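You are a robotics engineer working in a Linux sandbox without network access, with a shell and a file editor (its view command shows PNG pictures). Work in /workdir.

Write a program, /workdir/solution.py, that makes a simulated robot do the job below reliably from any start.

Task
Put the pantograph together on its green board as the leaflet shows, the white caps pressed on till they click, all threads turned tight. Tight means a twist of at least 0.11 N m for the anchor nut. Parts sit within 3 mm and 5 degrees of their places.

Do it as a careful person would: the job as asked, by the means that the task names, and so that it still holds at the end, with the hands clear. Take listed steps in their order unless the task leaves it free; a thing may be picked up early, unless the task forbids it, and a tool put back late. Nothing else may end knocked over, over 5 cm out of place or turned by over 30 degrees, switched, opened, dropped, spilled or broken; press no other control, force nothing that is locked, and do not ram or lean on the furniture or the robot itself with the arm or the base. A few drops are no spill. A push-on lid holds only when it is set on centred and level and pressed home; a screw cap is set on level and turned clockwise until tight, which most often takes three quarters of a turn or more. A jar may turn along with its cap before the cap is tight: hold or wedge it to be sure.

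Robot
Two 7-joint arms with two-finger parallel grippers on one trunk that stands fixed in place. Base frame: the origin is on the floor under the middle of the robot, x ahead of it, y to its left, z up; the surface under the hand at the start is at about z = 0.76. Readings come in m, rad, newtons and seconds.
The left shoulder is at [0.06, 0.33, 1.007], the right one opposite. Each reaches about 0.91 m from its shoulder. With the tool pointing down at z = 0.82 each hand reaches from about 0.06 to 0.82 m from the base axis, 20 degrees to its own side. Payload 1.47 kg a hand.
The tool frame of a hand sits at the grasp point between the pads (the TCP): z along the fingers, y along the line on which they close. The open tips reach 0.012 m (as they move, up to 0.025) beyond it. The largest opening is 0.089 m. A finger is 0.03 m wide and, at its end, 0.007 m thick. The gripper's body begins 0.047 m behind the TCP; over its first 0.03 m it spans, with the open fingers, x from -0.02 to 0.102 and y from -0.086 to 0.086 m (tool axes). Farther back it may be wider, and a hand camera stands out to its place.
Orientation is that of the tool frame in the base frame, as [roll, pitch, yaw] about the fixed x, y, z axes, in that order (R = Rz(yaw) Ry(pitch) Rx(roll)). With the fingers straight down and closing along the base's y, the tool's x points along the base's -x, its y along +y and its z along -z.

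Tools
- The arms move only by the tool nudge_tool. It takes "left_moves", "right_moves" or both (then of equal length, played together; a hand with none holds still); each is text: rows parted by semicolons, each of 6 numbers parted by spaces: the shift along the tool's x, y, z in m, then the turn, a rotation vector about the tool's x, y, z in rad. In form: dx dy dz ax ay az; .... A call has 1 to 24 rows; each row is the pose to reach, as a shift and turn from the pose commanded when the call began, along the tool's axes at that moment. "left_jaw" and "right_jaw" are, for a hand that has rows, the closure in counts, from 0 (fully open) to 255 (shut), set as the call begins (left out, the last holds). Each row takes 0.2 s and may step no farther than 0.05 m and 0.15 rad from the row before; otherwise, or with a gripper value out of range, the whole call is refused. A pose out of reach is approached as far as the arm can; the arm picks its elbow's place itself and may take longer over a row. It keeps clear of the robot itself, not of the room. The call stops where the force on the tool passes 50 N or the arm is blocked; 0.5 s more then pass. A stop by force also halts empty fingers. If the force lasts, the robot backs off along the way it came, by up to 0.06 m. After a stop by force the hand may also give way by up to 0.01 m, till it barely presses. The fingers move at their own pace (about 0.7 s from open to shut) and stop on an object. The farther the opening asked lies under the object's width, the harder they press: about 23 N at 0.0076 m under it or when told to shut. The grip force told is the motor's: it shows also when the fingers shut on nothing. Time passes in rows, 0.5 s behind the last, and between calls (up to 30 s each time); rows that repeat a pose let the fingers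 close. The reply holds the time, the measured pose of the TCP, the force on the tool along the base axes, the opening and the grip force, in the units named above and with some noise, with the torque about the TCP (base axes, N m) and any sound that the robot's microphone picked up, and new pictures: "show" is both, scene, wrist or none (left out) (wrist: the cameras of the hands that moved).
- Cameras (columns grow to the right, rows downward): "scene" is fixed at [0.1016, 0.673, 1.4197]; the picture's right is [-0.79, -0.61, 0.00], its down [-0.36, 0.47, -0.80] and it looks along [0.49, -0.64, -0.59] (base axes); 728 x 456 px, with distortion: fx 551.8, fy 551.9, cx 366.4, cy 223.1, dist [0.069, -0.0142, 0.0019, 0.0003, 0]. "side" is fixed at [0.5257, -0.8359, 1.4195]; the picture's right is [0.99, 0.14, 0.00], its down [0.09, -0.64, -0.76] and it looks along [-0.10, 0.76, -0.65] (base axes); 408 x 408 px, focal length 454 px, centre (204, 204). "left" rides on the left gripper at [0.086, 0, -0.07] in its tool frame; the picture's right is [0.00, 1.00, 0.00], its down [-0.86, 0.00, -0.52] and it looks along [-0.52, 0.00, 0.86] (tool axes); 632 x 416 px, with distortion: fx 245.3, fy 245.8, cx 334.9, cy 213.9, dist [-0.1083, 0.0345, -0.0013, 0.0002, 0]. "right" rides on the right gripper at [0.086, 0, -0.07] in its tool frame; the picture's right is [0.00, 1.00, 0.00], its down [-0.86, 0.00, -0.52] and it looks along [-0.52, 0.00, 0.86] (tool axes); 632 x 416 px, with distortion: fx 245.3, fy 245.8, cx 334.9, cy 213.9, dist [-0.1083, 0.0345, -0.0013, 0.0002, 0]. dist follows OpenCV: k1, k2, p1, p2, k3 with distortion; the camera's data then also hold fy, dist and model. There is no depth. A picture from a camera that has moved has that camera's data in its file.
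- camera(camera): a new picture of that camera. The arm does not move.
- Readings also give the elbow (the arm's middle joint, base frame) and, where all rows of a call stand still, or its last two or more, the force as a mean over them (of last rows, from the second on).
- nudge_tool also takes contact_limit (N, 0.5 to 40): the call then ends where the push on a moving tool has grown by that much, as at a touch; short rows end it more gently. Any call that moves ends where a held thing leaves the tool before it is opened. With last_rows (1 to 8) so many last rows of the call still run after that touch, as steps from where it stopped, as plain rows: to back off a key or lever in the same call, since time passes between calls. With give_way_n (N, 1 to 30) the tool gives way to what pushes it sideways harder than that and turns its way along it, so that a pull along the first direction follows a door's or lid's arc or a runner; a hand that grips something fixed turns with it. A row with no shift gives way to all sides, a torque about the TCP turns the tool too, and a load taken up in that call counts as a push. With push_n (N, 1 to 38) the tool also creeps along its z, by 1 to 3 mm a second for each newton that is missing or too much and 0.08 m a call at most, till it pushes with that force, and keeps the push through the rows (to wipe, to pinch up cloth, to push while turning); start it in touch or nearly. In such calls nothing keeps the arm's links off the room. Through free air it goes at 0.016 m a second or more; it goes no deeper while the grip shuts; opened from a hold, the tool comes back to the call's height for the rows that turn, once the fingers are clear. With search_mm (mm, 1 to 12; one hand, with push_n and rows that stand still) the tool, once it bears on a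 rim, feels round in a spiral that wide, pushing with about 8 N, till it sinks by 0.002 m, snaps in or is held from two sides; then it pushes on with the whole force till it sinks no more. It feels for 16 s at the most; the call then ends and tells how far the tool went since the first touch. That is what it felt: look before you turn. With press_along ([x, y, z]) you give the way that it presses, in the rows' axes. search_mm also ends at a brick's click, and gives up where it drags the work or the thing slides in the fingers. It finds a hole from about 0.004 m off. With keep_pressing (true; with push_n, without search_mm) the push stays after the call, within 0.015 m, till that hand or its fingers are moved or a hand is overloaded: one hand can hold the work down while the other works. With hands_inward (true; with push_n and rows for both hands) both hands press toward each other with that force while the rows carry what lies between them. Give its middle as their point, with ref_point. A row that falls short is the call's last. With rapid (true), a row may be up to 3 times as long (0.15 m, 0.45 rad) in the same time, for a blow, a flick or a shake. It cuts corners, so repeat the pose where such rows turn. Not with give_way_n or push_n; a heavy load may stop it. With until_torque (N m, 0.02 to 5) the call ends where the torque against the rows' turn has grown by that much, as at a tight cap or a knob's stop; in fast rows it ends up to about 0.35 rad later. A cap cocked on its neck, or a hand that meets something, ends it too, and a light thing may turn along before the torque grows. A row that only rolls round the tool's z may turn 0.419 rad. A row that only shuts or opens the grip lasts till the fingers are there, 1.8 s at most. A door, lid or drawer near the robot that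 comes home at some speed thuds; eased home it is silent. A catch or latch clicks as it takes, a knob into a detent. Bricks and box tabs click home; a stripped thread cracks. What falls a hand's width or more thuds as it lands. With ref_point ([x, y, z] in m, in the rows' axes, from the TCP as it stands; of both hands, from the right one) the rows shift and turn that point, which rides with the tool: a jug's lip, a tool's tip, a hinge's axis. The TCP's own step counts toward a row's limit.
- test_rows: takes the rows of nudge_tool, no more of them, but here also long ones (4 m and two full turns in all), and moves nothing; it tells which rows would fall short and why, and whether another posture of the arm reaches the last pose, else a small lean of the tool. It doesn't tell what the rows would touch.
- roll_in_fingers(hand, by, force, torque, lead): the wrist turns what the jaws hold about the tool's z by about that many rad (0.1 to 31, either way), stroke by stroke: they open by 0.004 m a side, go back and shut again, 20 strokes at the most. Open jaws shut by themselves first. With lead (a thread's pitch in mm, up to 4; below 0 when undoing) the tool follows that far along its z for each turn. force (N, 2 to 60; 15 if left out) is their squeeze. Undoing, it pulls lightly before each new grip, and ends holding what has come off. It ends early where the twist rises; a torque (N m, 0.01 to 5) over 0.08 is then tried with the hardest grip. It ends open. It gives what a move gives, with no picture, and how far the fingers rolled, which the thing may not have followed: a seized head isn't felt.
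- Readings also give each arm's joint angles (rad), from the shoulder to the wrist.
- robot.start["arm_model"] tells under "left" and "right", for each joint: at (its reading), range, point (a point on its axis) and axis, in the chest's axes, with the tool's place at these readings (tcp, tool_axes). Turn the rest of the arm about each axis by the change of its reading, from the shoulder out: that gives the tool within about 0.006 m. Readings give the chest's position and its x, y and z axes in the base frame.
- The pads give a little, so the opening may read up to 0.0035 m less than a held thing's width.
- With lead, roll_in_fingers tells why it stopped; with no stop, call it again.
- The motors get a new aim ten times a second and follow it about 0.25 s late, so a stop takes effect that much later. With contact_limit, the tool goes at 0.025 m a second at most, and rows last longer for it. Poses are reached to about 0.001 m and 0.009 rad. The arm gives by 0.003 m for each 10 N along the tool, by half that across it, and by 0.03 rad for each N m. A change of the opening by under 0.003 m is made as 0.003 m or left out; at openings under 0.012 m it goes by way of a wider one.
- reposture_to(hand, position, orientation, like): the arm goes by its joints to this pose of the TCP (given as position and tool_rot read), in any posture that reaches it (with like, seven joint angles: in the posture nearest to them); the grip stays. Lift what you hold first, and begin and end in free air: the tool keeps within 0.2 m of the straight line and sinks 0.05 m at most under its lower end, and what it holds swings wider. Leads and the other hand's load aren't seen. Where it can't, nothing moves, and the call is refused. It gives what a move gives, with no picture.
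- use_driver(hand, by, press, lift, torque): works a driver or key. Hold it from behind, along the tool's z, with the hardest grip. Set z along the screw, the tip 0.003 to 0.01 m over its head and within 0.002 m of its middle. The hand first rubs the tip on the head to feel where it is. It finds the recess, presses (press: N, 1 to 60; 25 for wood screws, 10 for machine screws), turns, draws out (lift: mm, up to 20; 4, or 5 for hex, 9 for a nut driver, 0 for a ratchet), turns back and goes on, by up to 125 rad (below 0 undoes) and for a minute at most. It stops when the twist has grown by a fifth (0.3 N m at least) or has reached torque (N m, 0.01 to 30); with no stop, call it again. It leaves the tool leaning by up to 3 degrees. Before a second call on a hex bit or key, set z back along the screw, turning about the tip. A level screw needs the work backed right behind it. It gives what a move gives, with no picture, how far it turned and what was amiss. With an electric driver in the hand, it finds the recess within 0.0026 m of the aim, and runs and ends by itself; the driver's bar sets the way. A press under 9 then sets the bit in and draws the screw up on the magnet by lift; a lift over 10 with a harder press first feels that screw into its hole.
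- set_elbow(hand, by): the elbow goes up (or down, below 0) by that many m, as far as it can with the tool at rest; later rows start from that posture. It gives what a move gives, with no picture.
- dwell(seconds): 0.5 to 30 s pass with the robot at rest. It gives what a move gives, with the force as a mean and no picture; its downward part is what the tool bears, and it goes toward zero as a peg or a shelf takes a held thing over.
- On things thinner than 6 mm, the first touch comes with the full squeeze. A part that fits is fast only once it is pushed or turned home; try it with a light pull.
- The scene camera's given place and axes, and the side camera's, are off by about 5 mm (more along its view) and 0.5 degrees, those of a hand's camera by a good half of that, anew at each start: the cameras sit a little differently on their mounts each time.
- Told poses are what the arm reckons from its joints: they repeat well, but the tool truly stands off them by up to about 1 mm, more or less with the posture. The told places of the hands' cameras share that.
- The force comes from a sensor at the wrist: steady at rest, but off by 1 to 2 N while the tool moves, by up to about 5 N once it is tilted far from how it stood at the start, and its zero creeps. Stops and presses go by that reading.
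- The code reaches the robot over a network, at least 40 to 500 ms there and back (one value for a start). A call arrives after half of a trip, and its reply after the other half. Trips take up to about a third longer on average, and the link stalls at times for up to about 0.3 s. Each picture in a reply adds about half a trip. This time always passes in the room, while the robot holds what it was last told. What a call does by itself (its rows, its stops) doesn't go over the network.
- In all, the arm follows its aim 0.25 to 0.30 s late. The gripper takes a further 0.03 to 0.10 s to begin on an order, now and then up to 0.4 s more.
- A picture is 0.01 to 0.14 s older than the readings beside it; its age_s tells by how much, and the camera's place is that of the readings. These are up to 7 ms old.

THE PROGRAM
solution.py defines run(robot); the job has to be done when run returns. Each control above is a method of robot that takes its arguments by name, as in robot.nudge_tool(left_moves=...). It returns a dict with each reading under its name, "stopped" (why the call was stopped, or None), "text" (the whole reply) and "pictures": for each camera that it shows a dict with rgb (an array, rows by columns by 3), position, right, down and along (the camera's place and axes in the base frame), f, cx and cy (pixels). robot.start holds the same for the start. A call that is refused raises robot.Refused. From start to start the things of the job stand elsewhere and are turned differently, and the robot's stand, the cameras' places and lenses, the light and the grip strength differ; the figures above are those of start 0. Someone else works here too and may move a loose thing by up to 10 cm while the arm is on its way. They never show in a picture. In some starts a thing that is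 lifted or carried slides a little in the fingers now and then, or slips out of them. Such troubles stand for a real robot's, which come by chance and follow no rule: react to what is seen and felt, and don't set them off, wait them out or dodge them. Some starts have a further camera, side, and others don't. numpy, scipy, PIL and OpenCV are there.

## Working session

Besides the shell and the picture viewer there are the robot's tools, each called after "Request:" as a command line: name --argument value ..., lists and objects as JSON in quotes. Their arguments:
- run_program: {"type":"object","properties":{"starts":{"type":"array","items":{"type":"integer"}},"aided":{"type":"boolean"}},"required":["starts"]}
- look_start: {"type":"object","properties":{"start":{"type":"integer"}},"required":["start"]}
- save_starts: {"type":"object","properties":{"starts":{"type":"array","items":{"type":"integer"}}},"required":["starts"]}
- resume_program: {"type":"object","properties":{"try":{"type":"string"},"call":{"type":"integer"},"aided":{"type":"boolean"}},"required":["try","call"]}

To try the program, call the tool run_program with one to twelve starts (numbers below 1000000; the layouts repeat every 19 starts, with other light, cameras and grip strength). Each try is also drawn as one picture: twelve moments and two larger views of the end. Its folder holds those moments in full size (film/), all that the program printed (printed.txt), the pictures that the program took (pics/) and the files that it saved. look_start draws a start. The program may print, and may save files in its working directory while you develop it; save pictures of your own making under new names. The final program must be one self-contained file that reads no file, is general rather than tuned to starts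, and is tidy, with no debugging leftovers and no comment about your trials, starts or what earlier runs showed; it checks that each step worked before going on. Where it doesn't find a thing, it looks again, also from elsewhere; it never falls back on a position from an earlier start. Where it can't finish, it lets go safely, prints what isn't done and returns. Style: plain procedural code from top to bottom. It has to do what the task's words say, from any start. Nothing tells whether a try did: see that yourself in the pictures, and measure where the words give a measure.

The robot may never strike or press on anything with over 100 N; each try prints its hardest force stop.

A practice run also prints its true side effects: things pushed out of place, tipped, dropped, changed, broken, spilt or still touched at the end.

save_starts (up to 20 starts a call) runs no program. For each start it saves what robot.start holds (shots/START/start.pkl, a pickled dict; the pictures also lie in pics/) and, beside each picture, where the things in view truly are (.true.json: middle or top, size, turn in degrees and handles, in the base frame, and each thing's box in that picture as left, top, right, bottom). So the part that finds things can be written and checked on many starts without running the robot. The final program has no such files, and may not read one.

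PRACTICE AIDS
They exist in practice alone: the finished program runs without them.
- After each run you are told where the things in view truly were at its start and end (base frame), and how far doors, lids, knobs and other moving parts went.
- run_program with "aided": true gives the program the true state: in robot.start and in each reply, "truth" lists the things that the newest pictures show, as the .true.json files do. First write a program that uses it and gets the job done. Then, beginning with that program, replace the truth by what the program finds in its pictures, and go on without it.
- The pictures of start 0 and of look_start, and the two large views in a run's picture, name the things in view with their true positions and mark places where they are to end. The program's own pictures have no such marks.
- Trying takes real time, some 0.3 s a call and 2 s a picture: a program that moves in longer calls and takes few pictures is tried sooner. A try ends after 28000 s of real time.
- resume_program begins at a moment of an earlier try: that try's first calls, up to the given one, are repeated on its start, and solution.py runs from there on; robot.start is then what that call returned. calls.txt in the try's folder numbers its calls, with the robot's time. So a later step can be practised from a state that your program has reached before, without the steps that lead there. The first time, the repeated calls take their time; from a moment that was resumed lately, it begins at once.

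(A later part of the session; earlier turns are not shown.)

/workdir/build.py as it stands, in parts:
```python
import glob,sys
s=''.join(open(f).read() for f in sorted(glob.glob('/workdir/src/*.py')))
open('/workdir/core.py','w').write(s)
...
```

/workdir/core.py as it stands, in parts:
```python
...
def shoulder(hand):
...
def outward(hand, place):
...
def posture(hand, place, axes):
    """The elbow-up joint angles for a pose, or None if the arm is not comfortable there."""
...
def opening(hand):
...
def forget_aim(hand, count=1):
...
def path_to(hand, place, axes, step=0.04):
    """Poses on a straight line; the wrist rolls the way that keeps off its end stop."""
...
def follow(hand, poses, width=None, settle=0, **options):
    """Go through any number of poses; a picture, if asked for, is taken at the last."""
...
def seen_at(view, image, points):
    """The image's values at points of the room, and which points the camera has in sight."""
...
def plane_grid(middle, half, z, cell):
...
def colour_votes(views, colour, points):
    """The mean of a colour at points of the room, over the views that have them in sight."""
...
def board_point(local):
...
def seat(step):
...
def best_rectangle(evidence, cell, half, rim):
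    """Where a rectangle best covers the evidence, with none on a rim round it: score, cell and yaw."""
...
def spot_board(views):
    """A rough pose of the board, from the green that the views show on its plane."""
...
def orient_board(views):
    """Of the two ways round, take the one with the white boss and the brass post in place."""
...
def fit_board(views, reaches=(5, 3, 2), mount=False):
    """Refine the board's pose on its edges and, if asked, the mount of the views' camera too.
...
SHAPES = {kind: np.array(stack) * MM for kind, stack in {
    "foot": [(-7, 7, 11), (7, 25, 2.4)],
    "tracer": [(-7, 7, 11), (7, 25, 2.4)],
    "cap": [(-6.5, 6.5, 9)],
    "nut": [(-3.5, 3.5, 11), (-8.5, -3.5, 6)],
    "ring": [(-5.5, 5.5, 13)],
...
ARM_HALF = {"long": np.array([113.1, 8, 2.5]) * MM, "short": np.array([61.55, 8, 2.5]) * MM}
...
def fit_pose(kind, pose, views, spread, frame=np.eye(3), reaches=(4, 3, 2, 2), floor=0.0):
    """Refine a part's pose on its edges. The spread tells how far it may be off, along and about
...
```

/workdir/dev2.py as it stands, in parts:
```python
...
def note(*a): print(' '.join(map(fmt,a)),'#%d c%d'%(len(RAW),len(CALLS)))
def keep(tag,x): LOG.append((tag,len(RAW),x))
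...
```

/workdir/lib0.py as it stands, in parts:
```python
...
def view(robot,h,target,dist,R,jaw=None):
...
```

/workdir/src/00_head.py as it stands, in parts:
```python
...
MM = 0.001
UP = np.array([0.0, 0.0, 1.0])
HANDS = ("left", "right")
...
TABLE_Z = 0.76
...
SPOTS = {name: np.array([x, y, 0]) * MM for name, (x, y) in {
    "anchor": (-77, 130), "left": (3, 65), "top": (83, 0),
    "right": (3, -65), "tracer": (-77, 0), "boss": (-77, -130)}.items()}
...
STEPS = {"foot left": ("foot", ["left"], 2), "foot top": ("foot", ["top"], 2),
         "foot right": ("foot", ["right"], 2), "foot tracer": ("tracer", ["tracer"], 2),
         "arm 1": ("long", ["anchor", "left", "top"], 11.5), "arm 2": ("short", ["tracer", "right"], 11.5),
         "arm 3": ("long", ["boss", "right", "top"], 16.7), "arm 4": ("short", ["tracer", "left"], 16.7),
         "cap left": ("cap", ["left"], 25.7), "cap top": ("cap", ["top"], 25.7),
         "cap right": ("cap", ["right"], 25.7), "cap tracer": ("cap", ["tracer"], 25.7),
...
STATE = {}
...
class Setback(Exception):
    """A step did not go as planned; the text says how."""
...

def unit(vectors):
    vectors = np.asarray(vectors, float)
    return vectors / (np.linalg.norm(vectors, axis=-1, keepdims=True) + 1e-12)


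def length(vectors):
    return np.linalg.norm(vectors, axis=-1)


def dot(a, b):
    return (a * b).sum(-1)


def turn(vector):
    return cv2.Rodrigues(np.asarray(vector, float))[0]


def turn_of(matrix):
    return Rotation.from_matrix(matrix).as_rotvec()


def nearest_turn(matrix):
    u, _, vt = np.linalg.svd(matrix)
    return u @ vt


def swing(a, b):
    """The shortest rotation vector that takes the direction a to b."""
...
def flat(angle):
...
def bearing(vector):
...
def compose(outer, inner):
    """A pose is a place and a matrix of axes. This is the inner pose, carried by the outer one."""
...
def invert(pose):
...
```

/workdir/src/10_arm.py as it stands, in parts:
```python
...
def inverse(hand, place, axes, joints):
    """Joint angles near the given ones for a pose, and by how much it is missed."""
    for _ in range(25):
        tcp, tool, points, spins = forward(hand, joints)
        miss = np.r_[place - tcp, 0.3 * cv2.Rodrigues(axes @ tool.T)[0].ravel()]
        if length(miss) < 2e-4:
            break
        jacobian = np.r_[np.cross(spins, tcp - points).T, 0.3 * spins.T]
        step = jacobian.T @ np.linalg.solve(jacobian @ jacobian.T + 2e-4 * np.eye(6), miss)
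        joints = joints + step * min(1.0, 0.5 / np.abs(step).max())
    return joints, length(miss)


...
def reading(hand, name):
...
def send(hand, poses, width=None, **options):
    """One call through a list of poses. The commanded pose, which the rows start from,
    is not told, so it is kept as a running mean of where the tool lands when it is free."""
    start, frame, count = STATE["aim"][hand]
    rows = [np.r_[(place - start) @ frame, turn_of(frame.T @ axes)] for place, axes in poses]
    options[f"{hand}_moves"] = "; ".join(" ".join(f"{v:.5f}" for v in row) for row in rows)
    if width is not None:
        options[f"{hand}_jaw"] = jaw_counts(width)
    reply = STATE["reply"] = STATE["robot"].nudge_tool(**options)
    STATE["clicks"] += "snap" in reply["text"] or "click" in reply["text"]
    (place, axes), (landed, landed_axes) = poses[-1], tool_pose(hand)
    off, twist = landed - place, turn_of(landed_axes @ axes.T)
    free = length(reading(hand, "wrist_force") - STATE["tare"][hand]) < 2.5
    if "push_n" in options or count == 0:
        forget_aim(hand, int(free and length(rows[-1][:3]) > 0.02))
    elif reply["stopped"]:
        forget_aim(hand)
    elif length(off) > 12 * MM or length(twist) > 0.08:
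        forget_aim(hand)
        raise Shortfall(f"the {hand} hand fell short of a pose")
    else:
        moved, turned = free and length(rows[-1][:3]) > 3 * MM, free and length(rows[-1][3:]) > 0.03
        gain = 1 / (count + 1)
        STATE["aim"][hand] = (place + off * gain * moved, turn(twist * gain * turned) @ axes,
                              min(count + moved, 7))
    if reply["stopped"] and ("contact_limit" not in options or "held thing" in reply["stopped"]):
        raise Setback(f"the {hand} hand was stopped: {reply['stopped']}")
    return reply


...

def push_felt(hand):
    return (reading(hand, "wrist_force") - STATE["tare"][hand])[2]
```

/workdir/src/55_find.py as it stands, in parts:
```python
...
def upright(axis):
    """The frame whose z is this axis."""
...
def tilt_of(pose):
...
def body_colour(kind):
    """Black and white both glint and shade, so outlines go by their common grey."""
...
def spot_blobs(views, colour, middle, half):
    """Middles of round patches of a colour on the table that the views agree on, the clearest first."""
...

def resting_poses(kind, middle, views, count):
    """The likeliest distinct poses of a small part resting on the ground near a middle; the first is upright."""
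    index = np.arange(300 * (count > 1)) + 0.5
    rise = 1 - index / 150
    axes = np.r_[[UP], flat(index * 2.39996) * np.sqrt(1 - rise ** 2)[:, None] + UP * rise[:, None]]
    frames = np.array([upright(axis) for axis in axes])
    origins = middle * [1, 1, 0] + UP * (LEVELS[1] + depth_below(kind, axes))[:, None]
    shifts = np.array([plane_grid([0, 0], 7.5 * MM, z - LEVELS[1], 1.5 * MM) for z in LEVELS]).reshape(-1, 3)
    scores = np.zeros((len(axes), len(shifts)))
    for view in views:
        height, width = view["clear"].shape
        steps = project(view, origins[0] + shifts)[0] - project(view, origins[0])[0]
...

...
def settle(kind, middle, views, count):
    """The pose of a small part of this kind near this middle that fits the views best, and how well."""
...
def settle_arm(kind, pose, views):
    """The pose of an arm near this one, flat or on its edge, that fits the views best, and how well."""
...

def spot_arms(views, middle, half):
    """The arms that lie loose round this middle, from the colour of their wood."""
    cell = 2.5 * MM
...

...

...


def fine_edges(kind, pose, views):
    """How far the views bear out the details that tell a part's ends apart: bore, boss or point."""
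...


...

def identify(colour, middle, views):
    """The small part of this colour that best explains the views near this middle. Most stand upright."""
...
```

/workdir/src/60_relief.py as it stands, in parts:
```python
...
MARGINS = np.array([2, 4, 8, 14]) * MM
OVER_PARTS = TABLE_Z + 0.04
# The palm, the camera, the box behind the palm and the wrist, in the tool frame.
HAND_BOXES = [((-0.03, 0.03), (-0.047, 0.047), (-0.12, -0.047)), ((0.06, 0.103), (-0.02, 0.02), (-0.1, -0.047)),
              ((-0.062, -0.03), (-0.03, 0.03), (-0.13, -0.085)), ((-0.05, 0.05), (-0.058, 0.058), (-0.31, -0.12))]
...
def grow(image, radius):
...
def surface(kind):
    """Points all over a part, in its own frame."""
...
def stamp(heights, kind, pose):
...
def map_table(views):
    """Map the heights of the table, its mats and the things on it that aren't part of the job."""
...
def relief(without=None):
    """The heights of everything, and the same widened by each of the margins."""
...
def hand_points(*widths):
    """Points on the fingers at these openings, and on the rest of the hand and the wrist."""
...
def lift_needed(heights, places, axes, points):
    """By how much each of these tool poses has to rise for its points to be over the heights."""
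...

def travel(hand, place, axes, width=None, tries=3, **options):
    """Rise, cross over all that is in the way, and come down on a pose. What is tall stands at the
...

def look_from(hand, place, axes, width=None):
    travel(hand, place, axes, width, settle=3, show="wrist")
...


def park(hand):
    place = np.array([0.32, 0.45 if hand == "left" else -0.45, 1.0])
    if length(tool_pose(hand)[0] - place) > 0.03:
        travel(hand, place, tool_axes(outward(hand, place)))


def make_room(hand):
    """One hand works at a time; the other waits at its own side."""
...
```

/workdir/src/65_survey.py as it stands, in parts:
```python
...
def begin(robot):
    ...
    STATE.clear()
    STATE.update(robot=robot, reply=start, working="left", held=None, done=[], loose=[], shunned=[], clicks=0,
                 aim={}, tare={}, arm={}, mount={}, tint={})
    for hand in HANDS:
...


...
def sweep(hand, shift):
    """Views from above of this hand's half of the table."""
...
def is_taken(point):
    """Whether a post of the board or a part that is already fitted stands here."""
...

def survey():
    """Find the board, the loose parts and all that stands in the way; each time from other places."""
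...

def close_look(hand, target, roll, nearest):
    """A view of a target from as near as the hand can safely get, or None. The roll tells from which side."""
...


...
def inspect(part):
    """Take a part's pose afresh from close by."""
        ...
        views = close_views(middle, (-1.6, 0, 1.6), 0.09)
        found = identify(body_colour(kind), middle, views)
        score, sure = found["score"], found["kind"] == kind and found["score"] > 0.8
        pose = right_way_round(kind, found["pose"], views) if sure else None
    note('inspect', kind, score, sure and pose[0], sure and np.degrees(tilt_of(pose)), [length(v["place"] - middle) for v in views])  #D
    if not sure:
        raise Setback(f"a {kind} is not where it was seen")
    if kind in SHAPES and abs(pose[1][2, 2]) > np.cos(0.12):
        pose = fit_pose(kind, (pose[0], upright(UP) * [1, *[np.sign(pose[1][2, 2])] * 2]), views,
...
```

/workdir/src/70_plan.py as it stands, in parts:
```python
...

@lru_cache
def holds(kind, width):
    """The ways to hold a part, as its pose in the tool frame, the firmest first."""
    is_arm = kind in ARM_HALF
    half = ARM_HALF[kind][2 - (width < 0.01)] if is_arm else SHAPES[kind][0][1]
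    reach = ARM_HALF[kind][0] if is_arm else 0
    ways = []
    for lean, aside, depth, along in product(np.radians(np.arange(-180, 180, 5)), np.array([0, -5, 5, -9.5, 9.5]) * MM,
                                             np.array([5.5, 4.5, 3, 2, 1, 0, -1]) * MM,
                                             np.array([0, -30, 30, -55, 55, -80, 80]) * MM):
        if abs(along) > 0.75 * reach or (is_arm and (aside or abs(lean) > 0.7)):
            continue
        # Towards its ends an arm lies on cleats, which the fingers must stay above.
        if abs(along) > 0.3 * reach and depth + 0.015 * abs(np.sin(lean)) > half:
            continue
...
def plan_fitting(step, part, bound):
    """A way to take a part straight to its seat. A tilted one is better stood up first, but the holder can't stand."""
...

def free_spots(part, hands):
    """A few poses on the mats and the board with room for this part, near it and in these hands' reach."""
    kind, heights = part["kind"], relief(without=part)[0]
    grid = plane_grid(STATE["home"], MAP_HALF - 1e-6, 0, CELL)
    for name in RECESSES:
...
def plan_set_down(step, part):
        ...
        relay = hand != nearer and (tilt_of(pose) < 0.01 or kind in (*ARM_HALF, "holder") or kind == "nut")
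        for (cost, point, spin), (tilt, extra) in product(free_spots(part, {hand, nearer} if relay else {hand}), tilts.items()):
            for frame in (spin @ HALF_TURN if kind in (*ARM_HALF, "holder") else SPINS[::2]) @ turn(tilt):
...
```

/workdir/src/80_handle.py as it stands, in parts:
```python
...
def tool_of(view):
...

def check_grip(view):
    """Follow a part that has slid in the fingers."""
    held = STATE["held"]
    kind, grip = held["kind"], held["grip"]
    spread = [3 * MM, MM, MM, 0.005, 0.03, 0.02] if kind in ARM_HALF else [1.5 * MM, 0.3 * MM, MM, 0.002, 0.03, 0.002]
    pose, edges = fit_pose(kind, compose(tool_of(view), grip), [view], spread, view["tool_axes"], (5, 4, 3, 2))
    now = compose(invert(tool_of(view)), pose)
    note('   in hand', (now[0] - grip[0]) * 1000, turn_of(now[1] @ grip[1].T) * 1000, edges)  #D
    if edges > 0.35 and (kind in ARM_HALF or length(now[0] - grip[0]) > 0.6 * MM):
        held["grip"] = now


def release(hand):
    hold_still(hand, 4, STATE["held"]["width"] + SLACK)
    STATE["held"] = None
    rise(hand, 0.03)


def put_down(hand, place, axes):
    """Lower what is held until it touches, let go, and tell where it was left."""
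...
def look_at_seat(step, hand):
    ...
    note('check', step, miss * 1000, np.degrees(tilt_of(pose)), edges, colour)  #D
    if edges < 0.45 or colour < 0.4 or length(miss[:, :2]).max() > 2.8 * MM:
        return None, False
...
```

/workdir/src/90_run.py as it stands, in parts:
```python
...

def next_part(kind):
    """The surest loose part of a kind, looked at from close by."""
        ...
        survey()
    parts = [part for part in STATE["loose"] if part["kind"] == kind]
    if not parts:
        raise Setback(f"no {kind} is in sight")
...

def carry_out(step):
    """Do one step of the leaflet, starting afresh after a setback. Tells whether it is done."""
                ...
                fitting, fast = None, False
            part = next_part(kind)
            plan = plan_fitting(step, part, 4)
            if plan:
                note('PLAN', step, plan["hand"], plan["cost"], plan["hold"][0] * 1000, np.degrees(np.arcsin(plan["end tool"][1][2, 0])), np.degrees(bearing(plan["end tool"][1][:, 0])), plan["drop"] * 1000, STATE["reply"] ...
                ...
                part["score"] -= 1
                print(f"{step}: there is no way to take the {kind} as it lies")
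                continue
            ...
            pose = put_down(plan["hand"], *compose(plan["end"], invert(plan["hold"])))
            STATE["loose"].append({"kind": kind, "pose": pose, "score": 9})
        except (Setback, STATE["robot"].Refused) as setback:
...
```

```bash
cd /workdir; for r in 009 010 011 012; do echo == $r; cut -c1-200 runs/${r}_start6/printed.txt | head -60; done; cat show.py
```

```text
== 009
True
<class 'list'> [{'name': 'setting board', 'centre': [0.534, 0.022, 0.778], 'size': [0.32, 0.22, 0.037], 'yaw': -94.0, 'tilt': 0, 'foot_top_z': [0.76, 0.797]}, {'name': 'pivot foot', 'centre': [0.566, 
left (np.float64(0.8390332877336981), np.float64(5.3019831324352085e-05)) [-0.84  0.83  0.78  3.19 -0.3   0.36] [534.09  21.11 772.  ] [ -1.41  -1.95 -71.98]
touch t 51.8 p [533.6  40.9 796.5] F [-0.1  0.1  0.8] T [-0.01  0.01 -0.01] w 0.0 g 19.2 stop stopped in row 18 (left hand): the force on the tool changed by as much as was asked; the commanded pose n
   w 0.0 tip z 772.2697954674943
  after t 53.4 p [533.7  40.8 796.5] F [-0.1  0.   0.5] T [-0.01  0.01 -0.01] w 0.0 g 19.1 stop None ["left joints allow a turn about the tool's z of: [3.665, -3.665]"]
touch t 60.3 p [534.4  41.1 797.3] F [-0.1  0.3  0.8] T [0.01 0.05 0.  ] w 12.1 g 0.1 stop stopped in row 19 (left hand): the force on the tool changed by as much as was asked; the commanded pose now 
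   w 0.012 tip z 772.4154553956066
  after t 61.9 p [534.5  41.1 797.3] F [0.  0.1 0.3] T [ 0.    0.05 -0.01] w 12.1 g 0.0 stop None ["left joints allow a turn about the tool's z of: [3.665, -3.665]"]
touch t 68.9 p [534.2  41.2 797. ] F [-0.2  0.2  0.7] T [-0.04  0.03  0.  ] w 30.1 g 0.0 stop stopped in row 19 (left hand): the force on the tool changed by as much as was asked; the commanded pose n
   w 0.03 tip z 772.3815550898125
  after t 70.5 p [534.3  41.2 797. ] F [-0.2  0.1 -0.1] T [-0.02  0.02  0.  ] w 30.1 g 0.0 stop None ["left joints allow a turn about the tool's z of: [3.665, -3.665]"]
touch t 79.3 p [533.9  40.9 793.1] F [-0.1  0.3  0.8] T [0.   0.08 0.01] w 59.9 g 0.2 stop stopped in row 3 (left hand): the force on the tool changed by as much as was asked; the commanded pose now l
   w 0.06 tip z 772.3152068376073
  after t 80.9 p [533.9  40.8 793.1] F [0.3 0.5 0.5] T [-0.02  0.1   0.01] w 59.9 g 0.9 stop None ["left joints allow a turn about the tool's z of: [3.665, -3.665]"]
touch t 91.3 p [534.3  41.5 784.4] F [-0.1  0.7  0.6] T [ 0.    0.06 -0.02] w 88.7 g 0.3 stop stopped in row 11 (left hand): the force on the tool changed by as much as was asked; the commanded pose n
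   w 0.0888 tip z 772.3635980625719
  after t 92.9 p [534.3  41.4 784.4] F [-0.3  0.7  0.3] T [-0.02  0.02 -0.01] w 88.7 g 0.0 stop None ["left joints allow a turn about the tool's z of: [3.665, -3.665]"]
right (np.float64(0.852132701421801), np.float64(5.711428272021124e-05)) [-0.87  0.96 -1.43  1.63 -0.69  0.68] [534.31  22.26 772.  ] [ -1.09  -3.   -69.4 ]
touch t 139.1 p [534.4  42.8 796.5] F [-0.1 -0.2  0.2] T [-0.05  0.03  0.  ] w 0.0 g 19.3 stop stopped in row 19 (right hand): the force on the tool changed by as much as was asked; the commanded pose
   w 0.0 tip z 772.2697954674943
  after t 140.7 p [534.5  42.8 796.5] F [-0.2 -0.1 -0.1] T [-0.05  0.02 -0.01] w 0.0 g 19.7 stop None ["right joints allow a turn about the tool's z of: [3.491, -3.491]"]
touch t 147.6 p [534.3  42.1 797.4] F [-0.5 -0.2  0.6] T [-0.02  0.    0.  ] w 12.1 g 0.1 stop stopped in row 19 (right hand): the force on the tool changed by as much as was asked; the commanded pose
   w 0.012 tip z 772.5154553956066
  after t 149.2 p [534.4  42.2 797.4] F [-0.5 -0.1  0.3] T [-0.02  0.    0.  ] w 12.1 g 0.1 stop None ["right joints allow a turn about the tool's z of: [3.491, -3.491]"]
touch t 156.2 p [534.7  42.4 797.2] F [ 0.2 -0.3  0.8] T [-0.03  0.06 -0.01] w 30.1 g 0.1 stop stopped in row 19 (right hand): the force on the tool changed by as much as was asked; the commanded pose
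   w 0.03 tip z 772.5815550898125
  after t 157.8 p [534.6  42.3 797.2] F [ 0.3 -0.3  0.3] T [-0.01  0.06 -0.01] w 30.1 g 0.0 stop None ["right joints allow a turn about the tool's z of: [3.491, -3.491]"]
touch t 166.7 p [533.7  42.3 793.4] F [ 0.1 -0.5  0.4] T [ 0.01  0.04 -0.02] w 59.9 g 0.1 stop stopped in row 4 (right hand): the force on the tool changed by as much as was asked; the commanded pose 
   w 0.06 tip z 772.6152068376073
  after t 168.3 p [533.7  42.3 793.4] F [ 0.  -0.5  0. ] T [ 0.    0.05 -0.01] w 59.9 g 0.0 stop None ["right joints allow a turn about the tool's z of: [3.491, -3.491]"]
touch t 178.8 p [535.   42.3 784.6] F [-0.4 -0.4  0.4] T [-0.01  0.01 -0.01] w 88.7 g 0.2 stop stopped in row 11 (right hand): the force on the tool changed by as much as was asked; the commanded pose
   w 0.0888 tip z 772.5635980625719
  after t 180.4 p [535.1  42.4 784.6] F [-0.2 -0.4  0.1] T [ 0.    0.02 -0.01] w 88.7 g 0.0 stop None ["right joints allow a turn about the tool's z of: [3.491, -3.491]"]
== 010
left (np.float64(0.8397260273972603), np.float64(5.261357330395753e-05)) [-0.77  0.77  0.74  2.9  -0.28 -0.52] [534.08  21.11 772.  ] [ -1.31  -1.66 -71.05]
right (np.float64(0.836251774727875), np.float64(5.794152137169716e-05)) [-1.1   1.05 -1.29  2.16  0.05  0.35] [534.29  22.34 772.  ] [ -1.35  -3.14 -68.79]
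at grip t 87.0 p [ 565.7 -224.4  796.3] F [ 0.3 -0.1  0.1] T [-0.09  0.06  0.  ] w 34.0 g 0.0 stop  []
gripped t 90.8 p [ 565.8 -224.4  796.4] F [ 0.3 -0.1  0.1] T [-0.08  0.06 -0.01] w 22.0 g 24.9 stop  []
lifted t 94.5 p [ 566.  -224.5  866.1] F [-0.1 -0.4 -0.4] T [-0.03  0.01 -0.01] w 22.0 g 25.3 stop  []
touch top t 103.4 p [617.4  16.6 797.5] F [-1.1  0.5  0.7] T [-0.08 -0.04  0.  ] w 22.0 g 25.1 stop stopped in row 7 (right hand): the force on the tool changed by as much as was asked; the  []
depth 4.685642428389092
open t 106.9 p [617.5  16.7 797.6] F [-0.8  0.4  0.3] T [-0.1  -0.01  0.  ] w 33.7 g 0.1 stop  []
top [0.62 0.02 0.77] {'name': 'pivot foot', 'centre': [0.617, 0.016, 0.783], 'size': [0.022, 0.022, 0.032], 'yaw': -91.0, 'tilt': 0, 'foot_top_z': [0.767, 0.799]}
at grip t 120.7 p [ 445.5 -206.9  796.2] F [0.2 0.  0. ] T [-0.05  0.04 -0.01] w 33.7 g 0.0 stop  []
gripped t 124.3 p [ 445.4 -206.9  796.2] F [0.3 0.  0.1] T [-0.05  0.05  0.  ] w 22.0 g 24.9 stop  []
lifted t 128.1 p [ 444.8 -206.7  866.6] F [0.5 0.  0. ] T [-0.03  0.06 -0.01] w 22.0 g 25.4 stop  []
touch left t 135.8 p [542.2  87.1 800.8] F [-0.7  0.1 -0.3] T [-0.08 -0.03 -0.01] w 22.0 g 25.0 stop stopped in row 5 (right hand): the force on the tool changed by as much as was asked; the  []
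depth 1.0500939940377707
search t 144.0 p [535.3  95.9 797.6] F [-2.2  5.1  3.4] T [ 0.08  0.13 -0.04] w 22.0 g 24.8 stop  ['the right tool went since the first touch: [-0.0068, 0.0089, 0.0]']
depth 4.250093994037751
open t 147.9 p [535.4  95.9 797.6] F [-0.3 -0.1  0.1] T [-0.04  0.03  0.  ] w 34.4 g 0.1 stop  []
left [0.54 0.09 0.77] {'name': 'pivot foot', 'centre': [0.535, 0.096, 0.783], 'size': [0.022, 0.022, 0.032], 'yaw': 35.0, 'tilt': 0, 'foot_top_z': [0.767, 0.799]}
at grip t 161.3 p [ 621.4 -367.5  797.5] F [-0.5  0.2  0.1] T [-0.07 -0.01  0.  ] w 34.4 g 0.1 stop  []
gripped t 165.4 p [ 621.4 -367.5  797.5] F [-0.6  0.2  0. ] T [-0.06 -0.02 -0.01] w 22.0 g 24.6 stop  []
lifted t 169.0 p [ 621.3 -366.6  867.2] F [-0.3  0.2  0. ] T [-0.05  0.01 -0.01] w 22.0 g 25.1 stop  []
touch right t 176.9 p [534.  -40.9 803.6] F [ 0.2 -0.5  0.3] T [-0.02  0.07 -0.01] w 22.0 g 24.9 stop stopped in row 5 (right hand): the force on the tool changed by as much as was asked; the  []
depth -1.5888667892796082
search t 194.5 p [534.2 -39.7 803.5] F [0.2 2.1 7.5] T [-0.08  0.01  0.  ] w 22.0 g 25.3 stop  ['the right tool went since the first touch: [-0.0001, 0.0006, -0.0001]']
depth -1.4888667892796192
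open t 198.5 p [534.2 -40.4 803.5] F [-0.1  0.1  0.1] T [-0.08  0.04 -0.01] w 33.7 g 0.0 stop  []
right [ 0.53 -0.04  0.77] {'name': 'pivot foot', 'centre': [0.535, -0.041, 0.788], 'size': [0.022, 0.022, 0.032], 'yaw': -75.0, 'tilt': 0, 'foot_top_z': [0.772, 0.804]}
at grip t 211.0 p [ 466.6 -323.8  795.9] F [ 0.   0.  -0.3] T [-0.04  0.   -0.01] w 33.7 g 0.1 stop  []
gripped t 214.6 p [ 466.6 -323.9  796.1] F [0.1 0.2 0.1] T [-0.05  0.01 -0.01] w 21.6 g 24.6 stop  []
lifted t 218.3 p [ 467.1 -323.8  865.6] F [ 0.1  0.1 -0.4] T [-0.06  0.01  0.  ] w 21.6 g 24.9 stop  []
touch tracer t 226.3 p [457.7  26.9 802.2] F [-0.2  0.   0.7] T [-0.06  0.    0.  ] w 21.6 g 25.1 stop stopped in row 5 (right hand): the force on the tool changed by as much as was asked; the  []
depth -0.5244152236310029
open t 229.7 p [457.7  26.9 802.2] F [-0.2  0.1  0.3] T [-0.05  0.01  0.  ] w 34.4 g 0.1 stop  []
tracer [0.46 0.03 0.77] {'name': 'tracer foot', 'centre': [0.457, 0.027, 0.788], 'size': [0.022, 0.022, 0.032], 'yaw': -130.0, 'tilt': 0, 'foot_top_z': [0.772, 0.804]}
== 011
left (np.float64(0.837219935985368), np.float64(5.2125008082140114e-05)) [-0.41  0.61  0.8   2.58 -2.26  2.46] [534.05  21.01 772.  ] [ -1.02  -2.29 -74.51]
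right (np.float64(0.8453900709219858), np.float64(5.570373154452467e-05)) [-0.81  0.95 -1.47  1.72 -1.01  0.57] [534.33  22.33 772.  ] [ -0.47  -2.94 -69.4 ]
== 012
left (np.float64(0.8195825049701789), np.float64(3.0007438549069762e-05)) [-0.53  0.87  0.63  3.1  -1.5   1.13] [534.03  21.12 772.  ] [ -1.42  -1.89 -72.98]
right (np.float64(0.8739172281039461), np.float64(2.990465330231647e-05)) [-0.72  1.15 -1.4   2.35 -1.8   1.67] [534.34  22.23 772.  ] [ -0.11  -2.97 -70.79]
foot seen [ 0.05  0.77 -0.11] 0.7296483
gripped t 87.8 p [ 566.2 -224.8  797.2] F [-0.4 -0.2  0.3] T [-0.04 -0.01  0.  ] w 22.0 g 25.1 stop  []
   in hand [-1.14  0.14 24.66] 0.56233275
   lifted [-0.93  0.06 24.65] [ 0.16 11.34 -0.04] 0.6362116
   board (np.float64(0.8859649122807017), np.float64(0.00011641030837025849)) [-0.11  0.12 -0.22] [0.79 3.88 0.2 ]
   board (np.float64(0.7766497461928934), np.float64(9.24221847169552e-05)) [-0.03 -0.09 -0.12] [ 0.27 -1.25  0.03]
touch t 101.5 p [617.4  16.1 802.4] F [0.1 0.2 0.4] T [-0.07  0.02  0.  ] w 22.0 g 25.0 stop stopped in row 5 (right hand): the force on the tool changed by as much as was asked; the  []
   at [83.35  0.7   6.07]
top {'name': 'pivot foot', 'centre': [0.617, 0.017, 0.783], 'size': [0.022, 0.022, 0.032], 'yaw': -89.0, 'tilt': 0, 'foot_top_z': [0.767, 0.799]}
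foot seen [ 0.51  0.33 -0.16] 0.692133
gripped t 119.3 p [ 445.8 -207.   797. ] F [0.4 0.  0.1] T [-0.07  0.03  0.  ] w 22.0 g 25.1 stop  []
   in hand [ 0.4   0.04 24.3 ] 0.58971566
   lifted [-1.9  -0.02 24.32] [  0.52 -86.55   0.69] 0.57543164
   board (np.float64(0.9081632653061225), np.float64(6.7436407105519e-05)) [ 0.01 -0.12  0.15] [-1.39  0.3  -0.03]
   board (np.float64(0.8396501457725948), np.float64(5.1348527852954655e-05)) [-0.13 -0.01  0.02] [-0.51  0.57  0.57]
touch t 133.1 p [543.1  87.8 802.7] F [-0.3 -0.4  0.1] T [-0.06 -0.02  0.  ] w 22.0 g 24.7 stop stopped in row 4 (right hand): the force on the tool changed by as much as was asked; the  []
   at [ 2.79 65.1   6.63]
left {'name': 'pivot foot', 'centre': [0.541, 0.086, 0.783], 'size': [0.022, 0.022, 0.032], 'yaw': 39.0, 'tilt': 0, 'foot_top_z': [0.767, 0.799]}
foot seen [-0.51 -0.   -0.11] 0.5943324
gripped t 150.8 p [ 621.8 -366.6  797.2] F [-0.2  0.2 -0.2] T [-0.05  0.02 -0.01] w 21.6 g 24.7 stop  []
   in hand [ 1.02 -0.04 24.67] 0.5605204
   lifted [ 1.1  -0.08 24.67] [-0.55  3.79 -0.06] 0.511981
   board (np.float64(0.8287292817679558), np.float64(0.00011459614284172124)) [ 0.23 -0.12 -0.16] [ 1.03 -0.4   0.37]
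   board (np.float64(0.7927631578947368), np.float64(0.00010314456611670168)) [-0.03 -0.16  0.04] [ 0.49  0.1  -1.65]
touch t 164.9 p [531.8 -42.4 802.1] F [-0.1  0.   0.1] T [-0.02  0.03  0.  ] w 21.6 g 24.6 stop stopped in row 5 (right hand): the force on the tool changed by as much as was asked; the  []
   at [  3.19 -64.13   5.76]
give t 167.9 p [531.7 -43.1 798. ] F [0.4 0.2 3.4] T [-0.02  0.01 -0.01] w 21.6 g 24.8 stop  []
   at [  3.21 -64.73   1.67]
right {'name': 'pivot foot', 'centre': [0.532, -0.043, 0.783], 'size': [0.022, 0.022, 0.032], 'yaw': -75.0, 'tilt': 0, 'foot_top_z': [0.767, 0.799]}
tracer seen [1.18 0.08 0.  ] 0.6674469
gripped t 184.3 p [ 467.5 -323.3  797.7] F [-0.2 -0.2  0. ] T [-0.02  0.   -0.01] w 21.6 g 24.5 stop  []
   in hand [-0.48 -0.04 25.09] 0.6141166
   lifted [-2.68  0.04 25.11] [ -1.26 -83.16  -1.72] 0.62693846
   board (np.float64(0.8282208588957055), np.float64(0.00016991725566862771)) [-0.18  0.41  0.12] [-1.1  -0.67  1.8 ]
   board (np.float64(0.75), np.float64(0.0001499614512832664)) [-0.08 -0.05  0.04] [ 0.54 -0.01 -0.55]
touch t 198.4 p [459.6  28.3 803.4] F [-0.2 -0.2  0.4] T [-0.04  0.05 -0.01] w 21.6 g 24.8 stop stopped in row 4 (right hand): the force on the tool changed by as much as was asked; the  []
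   at [-77.16  -0.25   6.47]
tracer {'name': 'tracer foot', 'centre': [0.457, 0.028, 0.783], 'size': [0.022, 0.022, 0.032], 'yaw': -130.0, 'tilt': 0, 'foot_top_z': [0.767, 0.799]}
long seen [ 0.58 -0.62  0.33] 0.9821428571428571
gripped t 219.0 p [511.6 404.6 800.2] F [0.2 0.2 0.1] T [0.02 0.04 0.  ] w 16.0 g 25.4 stop  []
   in hand [-0.64  0.05 23.09] 1.0
   lifted [-0.68  0.07 23.07] [-0.04  1.22 -0.75] 0.9384615384615385
   board (np.float64(0.5909090909090909), np.float64(0.00035567631855763196)) [-0.25 -1.98  0.38] [ 0.48  0.37 -2.24]
   board (np.float64(0.5588235294117647), np.float64(0.00030907244101427325)) [-0.08  0.2  -0.1 ] [ 0.07  0.19 -1.48]
touch t 233.3 p [541.4  84.1 807.2] F [-0.1  0.   0.1] T [ 0.03  0.   -0.02] w 16.0 g 24.6 stop stopped in row 12 (left hand): the force on the tool changed by as much as was asked; the  []
   at [ 2.38 64.51 11.96]
0 {'name': 'long arm', 'centre': [0.541, 0.086, 0.783], 'size': [0.226, 0.016, 0.005], 'yaw': -43.0, 'tilt': 0, 'foot_top_z': [0.781, 0.786]}
short seen [ 0.44 -0.57  0.01] 0.9344262295081968
gripped t 249.5 p [511.  305.  800.4] F [ 0.2 -0.2  0.1] T [ 0.05  0.01 -0.01] w 16.0 g 24.9 stop  []
   in hand [-0.95  0.04 23.64] 0.875
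   lifted [-1.25  0.07 23.61] [ -0.01 -18.51  -0.16] 0.8375
Traceback (most recent call last):
  File "solution.py", line 771, in run
    pose=vover(h,kind,grip,(SPOTS[a]+SPOTS[b])/2+UP*(z+0.0025),bearing(SPOTS[b]-SPOTS[a]),0.031-z)
import sys,cv2,numpy as np
def prep(f,crop=None,scale=1.0,gain=1.5,flip=True):
    i=cv2.imread(f)
    if crop: i=i[crop[1]:crop[3],crop[0]:crop[2]]
    if flip: i=i[::-1,::-1]
    i=cv2.resize(i,None,fx=scale,fy=scale,interpolation=cv2.INTER_CUBIC)
    return (255*(i/255.)**(1/gain)).astype(np.uint8)
def tile(ims,out,cols,labels=None):
    h=max(i.shape[0] for i in ims); w=max(i.shape[1] for i in ims)
    rows=(len(ims)+cols-1)//cols
    S=np.zeros((rows*h,cols*w,3),np.uint8)
    for k,i in enumerate(ims):
        S[k//cols*h:k//cols*h+i.shape[0],k%cols*w:k%cols*w+i.shape[1]]=i
        if labels: cv2.putText(S,str(labels[k]),(k%cols*w+3,k//cols*h+12),0,0.42,(0,255,255),1)
    cv2.imwrite(out,S)
```

```bash
cd /workdir; python3 - <<'EOF'
import re,glob
def sub(f,a,b,n=1):
    s=open('src/'+f).read(); assert a in s,(f,a); open('src/'+f,'w').write(s.replace(a,b) if n==0 else s.replace(a,b,n))
for f in glob.glob('src/*.py'):
    s=open(f).read(); open(f,'w').write(s.replace('np.cross(','cross('))
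sub('00_head.py','''def unit(vectors):
    vectors = np.asarray(vectors, float)
    return vectors / (np.linalg.norm(vectors, axis=-1, keepdims=True) + 1e-12)


def length(vectors):
    return np.linalg.norm(vectors, axis=-1)


def dot(a, b):
    return (a * b).sum(-1)
''','''def dot(a, b):
    return np.einsum("...k,...k->...", a, b)


def cross(a, b):
    (ax, ay, az), (bx, by, bz) = np.transpose(a), np.transpose(b)
    return np.array([ay * bz - az * by, az * bx - ax * bz, ax * by - ay * bx]).T


def length(vectors):
    return np.sqrt(dot(vectors, vectors))


def unit(vectors):
    return vectors / (length(vectors)[..., None] + 1e-12)
''')
sub('10_arm.py','''

def push_felt(hand):
    return (reading(hand, "wrist_force") - STATE["tare"][hand])[2]
''','')
sub('10_arm.py','''    if reply["stopped"] and ("contact_limit" not in options or "held thing" in reply["stopped"]):
        raise''','''    if "held thing" in (reply["stopped"] or ""):
        STATE["held"] = None
        raise Setback(f"a part slipped out of the {hand} hand")
    if reply["stopped"] and "contact_limit" not in options:
        raise''')
EOF
grep -n "cross(" src/*.py | cut -c1-170
```

```text
src/00_head.py:69:def cross(a, b):
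src/00_head.py:97:    axis = cross(a, b)
src/10_arm.py:33:        jacobian = np.r_[cross(spins, tcp - points).T, 0.3 * spins.T]
src/20_camera.py:81:    normals = unit(cross(tangents, points - view["place"]))
src/20_camera.py:114:    return centre + radius * out, cross(UP, out), out, np.tile(colour, (count, 1))
src/30_board.py:116:            own = -np.c_[normals @ view["axes"].T, cross(points - view["place"], normals) @ view["axes"].T]
src/30_board.py:117:            rows.append(np.c_[normals, cross(points - origin, normals), own * mount][found])
src/50_parts.py:39:    frame = np.stack([unit(towards), cross(axis, unit(towards)), axis], -2)
src/50_parts.py:47:        pieces.append((radius * out + UP * z, cross(UP, out), out + UP * side))
src/50_parts.py:55:    normals = unit(cross(tangents, rays))
src/50_parts.py:115:        rows, weights = np.c_[normals, cross(points - origin, normals), np.ones(len(size))], trust / (0.8 * size)
src/55_find.py:112:        body = outline & (length(cross(points - origin, axes[:, 2])) > 5 * MM)
src/55_find.py:163:    fine = length(cross(points - pose[0], pose[1][:, 2])) < SHAPES[kind][0][2] - MM
src/70_plan.py:68:    roll = wrap(bearing(cross(axes[:, :, 1], -UP)) - outward(hand, places))
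src/80_handle.py:113:        place = place + nudge @ [cross(axes[:, 1], -UP), axes[:, 1]]
```

```bash
cd /workdir; cat > ed.py <<'EOF'
def sub(f,a,b,n=1):
    s=open('/workdir/src/'+f).read(); assert a in s,(f,a); assert n==0 or s.count(a)==1,('many',f,a); open('/workdir/src/'+f,'w').write(s.replace(a,b))
def between(f,start,end,new):
    s=open('/workdir/src/'+f).read(); i=s.index(start); j=s.index(end,i) if end else len(s); open('/workdir/src/'+f,'w').write(s[:i]+new+s[j:])
EOF
python3 - <<'EOF'
from ed import *
sub('00_head.py','''    (ax, ay, az), (bx, by, bz) = np.transpose(a), np.transpose(b)
    return np.array([ay * bz - az * by, az * bx - ax * bz, ax * by - ay * bx]).T
''','''    return np.stack([a[..., i] * b[..., j] - a[..., j] * b[..., i] for i, j in ((1, 2), (2, 0), (0, 1))], -1)
''')
sub('55_find.py','''def resting_poses(kind, middle, views, count):
    """The likeliest distinct poses of a small part resting on the ground near a middle; the first is upright."""
    index = np.arange(300 * (count > 1)) + 0.5
    rise = 1 - index / 150
    axes = np.r_[[UP], flat(index * 2.39996) * np.sqrt(1 - rise ** 2)[:, None] + UP * rise[:, None]]
    frames = np.array([upright(axis) for axis in axes])
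''','''@lru_cache
def frames_all_round(count):
    """The upright frame, and so many more with their z spread evenly over all directions."""
    index = np.arange(count) + 0.5
    rise = 1 - 2 * index / max(count, 1)
    axes = flat(index * 2.39996) * np.sqrt(1 - rise ** 2)[:, None] + UP * rise[:, None]
    return np.array([upright(axis) for axis in (UP, *axes)])


def resting_poses(kind, middle, views, count):
    """The likeliest distinct poses of a small part resting on the ground near a middle; the first is upright."""
    frames = frames_all_round(300 * (count > 1))
    axes = frames[:, :, 2]
''')
between('55_find.py','def identify(','','''def identify(colour, middle, views, count):
    """The small part of this colour that best explains the views near this middle, of so many poses tried."""
    views = [view for view in views if seen_at(view, view["clear"], middle[None])[1][0]]
    parts = [{"kind": None, "pose": (middle, np.eye(3)), "score": 0.0}]
    for kind in SHAPES:
        if body_colour(kind) == colour and len(views) > 1:
            pose, score = settle(kind, middle, views, count)
            parts.append({"kind": kind, "pose": pose, "score": score})
    return max(parts, key=lambda part: part["score"])


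''')
between('65_survey.py','def survey():','def close_look','''def merit(part):
    """A part's score, less for each time that a close look found no such part there."""
    return part["score"] - 0.3 * sum(kind == part["kind"] and length(middle - part["pose"][0]) < 8 * MM
                                     for kind, middle in STATE["phantoms"])


def still_wanted(kind):
    return sum(STEPS[step][0] == kind for step in STEPS if step not in STATE["done"])


def best_of(parts):
    """As many distinct parts of each kind as the job still wants, the surest first."""
    chosen = []
    for part in sorted(parts, key=merit, reverse=True):
        if (part["score"] > 0.72 and sum(other["kind"] == part["kind"] for other in chosen) < still_wanted(part["kind"])
                and all(length(other["pose"][0] - part["pose"][0]) > 12 * MM for other in chosen)):
            chosen.append(part)
    return chosen


def spot_small_parts(views, colour, arms):
    """Most parts stand upright. Only while some are missing are the other patches tried in every pose."""
    blobs = [(middle, views[hand]) for hand, side in zip(HANDS, (1, -1))
             for middle in spot_blobs(views[hand], colour, STATE["home"] + [0, 0.25 * side, 0], [0.24, 0.28])
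             if not is_taken(middle)]
    parts = [identify(colour, *blob, 1) for blob in blobs]
    wanted = sum(still_wanted(kind) for kind in SHAPES if body_colour(kind) == colour)
    on_arm = [any(covers(arm["kind"], arm["pose"], middle, 4 * MM) for arm in arms) for middle, _ in blobs]
    for index in sorted(range(len(blobs)), key=lambda index: on_arm[index] - merit(parts[index])):
        if sum(merit(part) > 0.9 for part in best_of(parts)) == wanted:
            break
        if merit(parts[index]) < 0.9:
            parts.append(identify(colour, *blobs[index], 8))
    note('  blobs', colour, len(blobs), len(parts) - len(blobs), sorted([p["score"] for p in parts if p["kind"]])[::-1][:wanted + 4])  #D
    return parts


def survey():
    """Find the board, the loose parts and all that stands in the way; each time from other places."""
    STATE["surveys"] = STATE.get("surveys", -1) + 1
    shift = (0.025 * flat(2.4 * STATE["surveys"]) - [0.02, 0, 0]) * (STATE["surveys"] > 0)
    order = sorted(HANDS, key=lambda hand: hand != STATE["working"])
    views = {hand: sweep(hand, shift) for hand in order}
    every = views["left"] + views["right"]
    spot_board(every)
    orient_board(every)
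    share, _ = fit_board(views[order[1]], (10, 7, 5, 3, 2))
    note('survey board', share, STATE["board"][0])  #D
    if share < 0.45:
        raise Setback("the board is not where the views put it")
    arms = spot_arms(every, STATE["home"], [0.26, 0.52])
    STATE["loose"] = best_of(sum((spot_small_parts(views, colour, arms) for colour in ("grey", "red", "yellow")), arms))
    note('  found', [[part["kind"], part["pose"][0], part["score"], int(np.degrees(tilt_of(part["pose"])))] for part in STATE["loose"]])  #D
    map_table(every)
    keep('survey', dict(loose=list(STATE["loose"]), table=STATE["table"], board=STATE["board"]))  #D


''')
sub('65_survey.py','''        found = identify(body_colour(kind), middle, views)
        score, sure = found["score"], found["kind"] == kind and found["score"] > 0.8
''','''        found = identify(body_colour(kind), middle, views, 8)
        score, sure = found["score"], found["kind"] == kind and found["score"] > 0.72
''')
sub('65_survey.py','''    if not sure:
        raise''','''    if not sure:
        STATE["phantoms"].append((kind, middle))
        raise''')
sub('65_survey.py','''done=[], loose=[], shunned=[], clicks=0,
                 aim={}''','''done=[], loose=[], shunned=[], phantoms=[],
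                 clicks=0, aim={}''')
between('55_find.py','def spot_arms(','def fine_edges','''def covers(kind, pose, points, margin):
    """Whether points lie over or under an arm."""
    return (np.abs((points - pose[0]) @ turn(UP * bearing(pose[1][:, 0]))) < ARM_HALF[kind] + margin)[..., :2].all(-1)


def spot_arms(views, middle, half):
    """The arms that lie loose round this middle, from the colour of their wood."""
    cell = 2.5 * MM
    grids = np.array([plane_grid(middle, half, TABLE_Z + z * MM, cell) for z in (10, 18, 26, 34)])
    votes = colour_votes(views, "wood", grids)
    evidence, arms = votes.max(0), []
    for step in STATE["done"]:
        if STEPS[step][0] in ARM_HALF:
            evidence[covers(STEPS[step][0], seat(step), grids[0], 5 * MM)] = 0.15
    for kind in ["long"] * still_wanted("long") + ["short"] * still_wanted("short"):
        score, index, yaw = best_rectangle(evidence, cell, ARM_HALF[kind][:2], 6 * MM)
        pose = grids[0][index], turn(UP * yaw)
        layer = votes[:, covers(kind, pose, grids[0], 0)].sum(1).argmax()
        pose, edges = settle_arm(kind, (grids[layer][index] - UP * 2.5 * MM, pose[1]), views)
        note('  arm', kind, pose[0], score, edges)  #D
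        if score > 0.25 and edges > 0.45:
            arms.append({"kind": kind, "pose": pose, "score": edges + score})
            evidence[covers(kind, pose, grids[0], 5 * MM)] = 0.15
    return arms


''')
between('60_relief.py','def travel(','def look_from','''def outline(hand, width):
    """Points on the fingers and on what they hold, and points on the rest of the hand."""
    fingers, body = hand_points(round(max(opening(hand), width or 0), 2))
    if held := STATE["held"]:
        fingers = np.r_[fingers, held["grip"][0] + surface(held["kind"])[::7] @ held["grip"][1].T]
    return fingers, body


def cross_over(hand, place, axes, width=None, **options):
    """Rise, cross over all that is in the way, and come down on a pose. What is tall stands at the
    far side of the table, so the way may bend towards the robot."""
    wide, (fingers, body) = relief()[-1], outline(hand, width)
    poses = [STATE["aim"][hand][:2]] + path_to(hand, place, axes, 0.025 if STATE["held"] else 0.035)
    places, frames = (np.array(column) for column in zip(*poses))
    bend = np.minimum(np.sin(np.linspace(0, np.pi, len(poses))) * 1.5, 1)[:, None] * [-1, 0, 0]
    ways = []
    for back in (0, 0.06, 0.12):
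        way = places + back * bend
        lifts = np.maximum(lift_needed(np.maximum(wide, OVER_PARTS), way, frames, fingers),
                           lift_needed(wide, way, frames, body))
        level = (way[:, 2] + lifts).max() + 8 * MM
        ways.append((np.maximum(level - places[:, 2], 0).mean() + 0.4 * back, np.maximum(way, UP * level - [9, 9, 0])))
    way = min(ways, key=lambda entry: entry[0])[1]
    corners = [poses[0], (way[0], frames[0]), *zip(way, frames), (way[-1], axes), poses[-1]]
    rows = [(a + (b - a) * share, frame) for (a, _), (b, frame) in zip(corners, corners[1:])
            for count in [int(length(b - a) / 0.036) + 1] for share in np.arange(1, count + 1) / count]
    return follow(hand, rows, width, **options)


def unwind(hand):
    """The shoulder and the upper arm wind up against each other as the arm moves about. They are
    turned back where the upper arm stands upright, so that the hand hardly stirs."""
    place, axes, _ = STATE["aim"][hand]
    place = shoulder(hand) + 0.45 * flat(np.clip(outward(hand, place), -0.5, 0.5)) - UP * 0.05
    axes = turn(swing(axes[:, 2], -UP)) @ axes
    lift = lift_needed(grow(relief()[-1], 0.03), place[None], axes[None], np.concatenate(outline(hand, 0)))[0]
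    place = place + UP * max(lift + 0.06, 0)
    cross_over(hand, place, axes)
    joints = posture(hand, place, axes)
    STATE["reply"] = STATE["robot"].reposture_to(hand=hand, position=place.tolist(), like=joints.tolist(),
                                                 orientation=Rotation.from_matrix(axes).as_euler("xyz").tolist())
    forget_aim(hand)


def travel(hand, place, axes, width=None, **options):
    """Go to a pose from anywhere, with the other hand out of the way and the arm in a good posture."""
    make_room(hand)
    joints, far = np.abs(reading(hand, "joint angles")), length((place - STATE["aim"][hand][0])[:2]) > 0.12
    wound = joints[0] > 2.4 or (far and joints[2] > 0.9 and place[0] > PARKED[0])
    for _ in range(2):
        try:
            if wound:
                unwind(hand)
            return cross_over(hand, place, axes, width, **options)
        except Shortfall:
            wound = True
    STATE["shunned"].append((hand, place, axes))
    raise Setback(f"the {hand} hand could not get to a pose")


''')
sub('60_relief.py','''    place = np.array([0.32, 0.45 if hand == "left" else -0.45, 1.0])
''','''    place = PARKED * [1, 1 if hand == "left" else -1, 1]
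''')
sub('60_relief.py','''OVER_PARTS = TABLE_Z + 0.04
''','''OVER_PARTS = TABLE_Z + 0.04
PARKED = np.array([0.32, 0.45, 1.0])
''')
between('80_handle.py','def check_grip(','def release','''def check_grip(view):
    """Follow a part that has slid in the fingers. One camera cannot tell how far off a small part is,
    so that is taken to be unchanged."""
    held = STATE["held"]
    kind, grip = held["kind"], held["grip"]
    pose = compose(tool_of(view), grip)
    if kind in ARM_HALF:
        frame, spread = view["tool_axes"], [3 * MM, MM, 0.5 * MM, 0.005, 0.03, 0.02]
    else:
        ray, side = unit(pose[0] - view["place"]), view["tool_axes"][:, 1]
        frame, spread = np.c_[cross(side, ray), side, ray], [1.5 * MM, 0.3 * MM, 0.02 * MM, 0.001, 0.02, 0.001]
    pose, edges = fit_pose(kind, pose, [view], spread, frame, (5, 4, 3, 2))
    now = compose(invert(tool_of(view)), pose)
    note('   in hand', (now[0] - grip[0]) * 1000, turn_of(now[1] @ grip[1].T) * 1000, edges)  #D
    if edges > 0.35 and (kind in ARM_HALF or length(now[0] - grip[0]) > 0.6 * MM):
        held["grip"] = now


''')
sub('80_handle.py','if edges < 0.45 or colour < 0.4','if edges < 0.3 or colour < 0.4')
between('90_run.py','def next_part(','def carry_out','''def next_part(step):
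    """The part to handle next, looked at from close by: one that lies on this step's seat, or else
    the surest of the kind that it wants."""
    kind, spots, _ = STEPS[step]
    if not any(part["kind"] == kind for part in STATE["loose"]):
        survey()
    line = board_point(np.linspace(SPOTS[spots[0]], SPOTS[spots[-1]], 30))
    parts = [part for part in STATE["loose"] if
             length((compose(part["pose"], (np.zeros(3), np.eye(3)))[0] - line)[:, :2]).min() < 0.024]
    parts = parts or [part for part in STATE["loose"] if part["kind"] == kind]
    if not parts:
        raise Setback(f"no {kind} is in sight")
    part = max(parts, key=merit)
    inspect(part)
    return part


''')
sub('90_run.py','length((compose(part["pose"], (np.zeros(3), np.eye(3)))[0] - line)[:, :2])','length((part["pose"][0] - line)[:, :2])')
sub('90_run.py','''    parts = [part for part in STATE["loose"] if
             length''','''    parts = [part for part in STATE["loose"] if length''')
sub('90_run.py','''            part = next_part(kind)
            plan = plan_fitting(step, part, 4)
''','''            part = next_part(step)
            plan = part["kind"] == kind and plan_fitting(step, part, 4)
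''')
sub('90_run.py','''{"kind": kind, "pose": pose, "score": 9}''','''{"kind": part["kind"], "pose": pose, "score": 9}''')
sub('90_run.py','''take the {kind} as it lies''','''take the {part['kind']} as it lies''')
sub('70_plan.py','''def free_spots(part, hands):
    """A few poses on the mats and the board with room for this part, near it and in these hands' reach."""
    kind, heights = part["kind"], relief(without=part)[0]
''','''def free_spots(step, part, hands):
    """A few poses on the mats and the board with room for this part, near it and in these hands' reach."""
    kind, heights = part["kind"], relief(without=part)[0]
    stamp(heights, STEPS[step][0], seat(step))
''')
sub('70_plan.py','free_spots(part, {hand','free_spots(step, part, {hand')
EOF
cat > tmp_stop.py <<'EOF'
SETBACKS=[]
_survey=survey
def survey():
    SETBACKS.append(1)
    if len(SETBACKS)>3: raise SystemError('too many surveys')
    return _survey()
EOF
python3 build.py dev2.py tmp_stop.py; python3 -c "import core"
```

```text
(no output)
```

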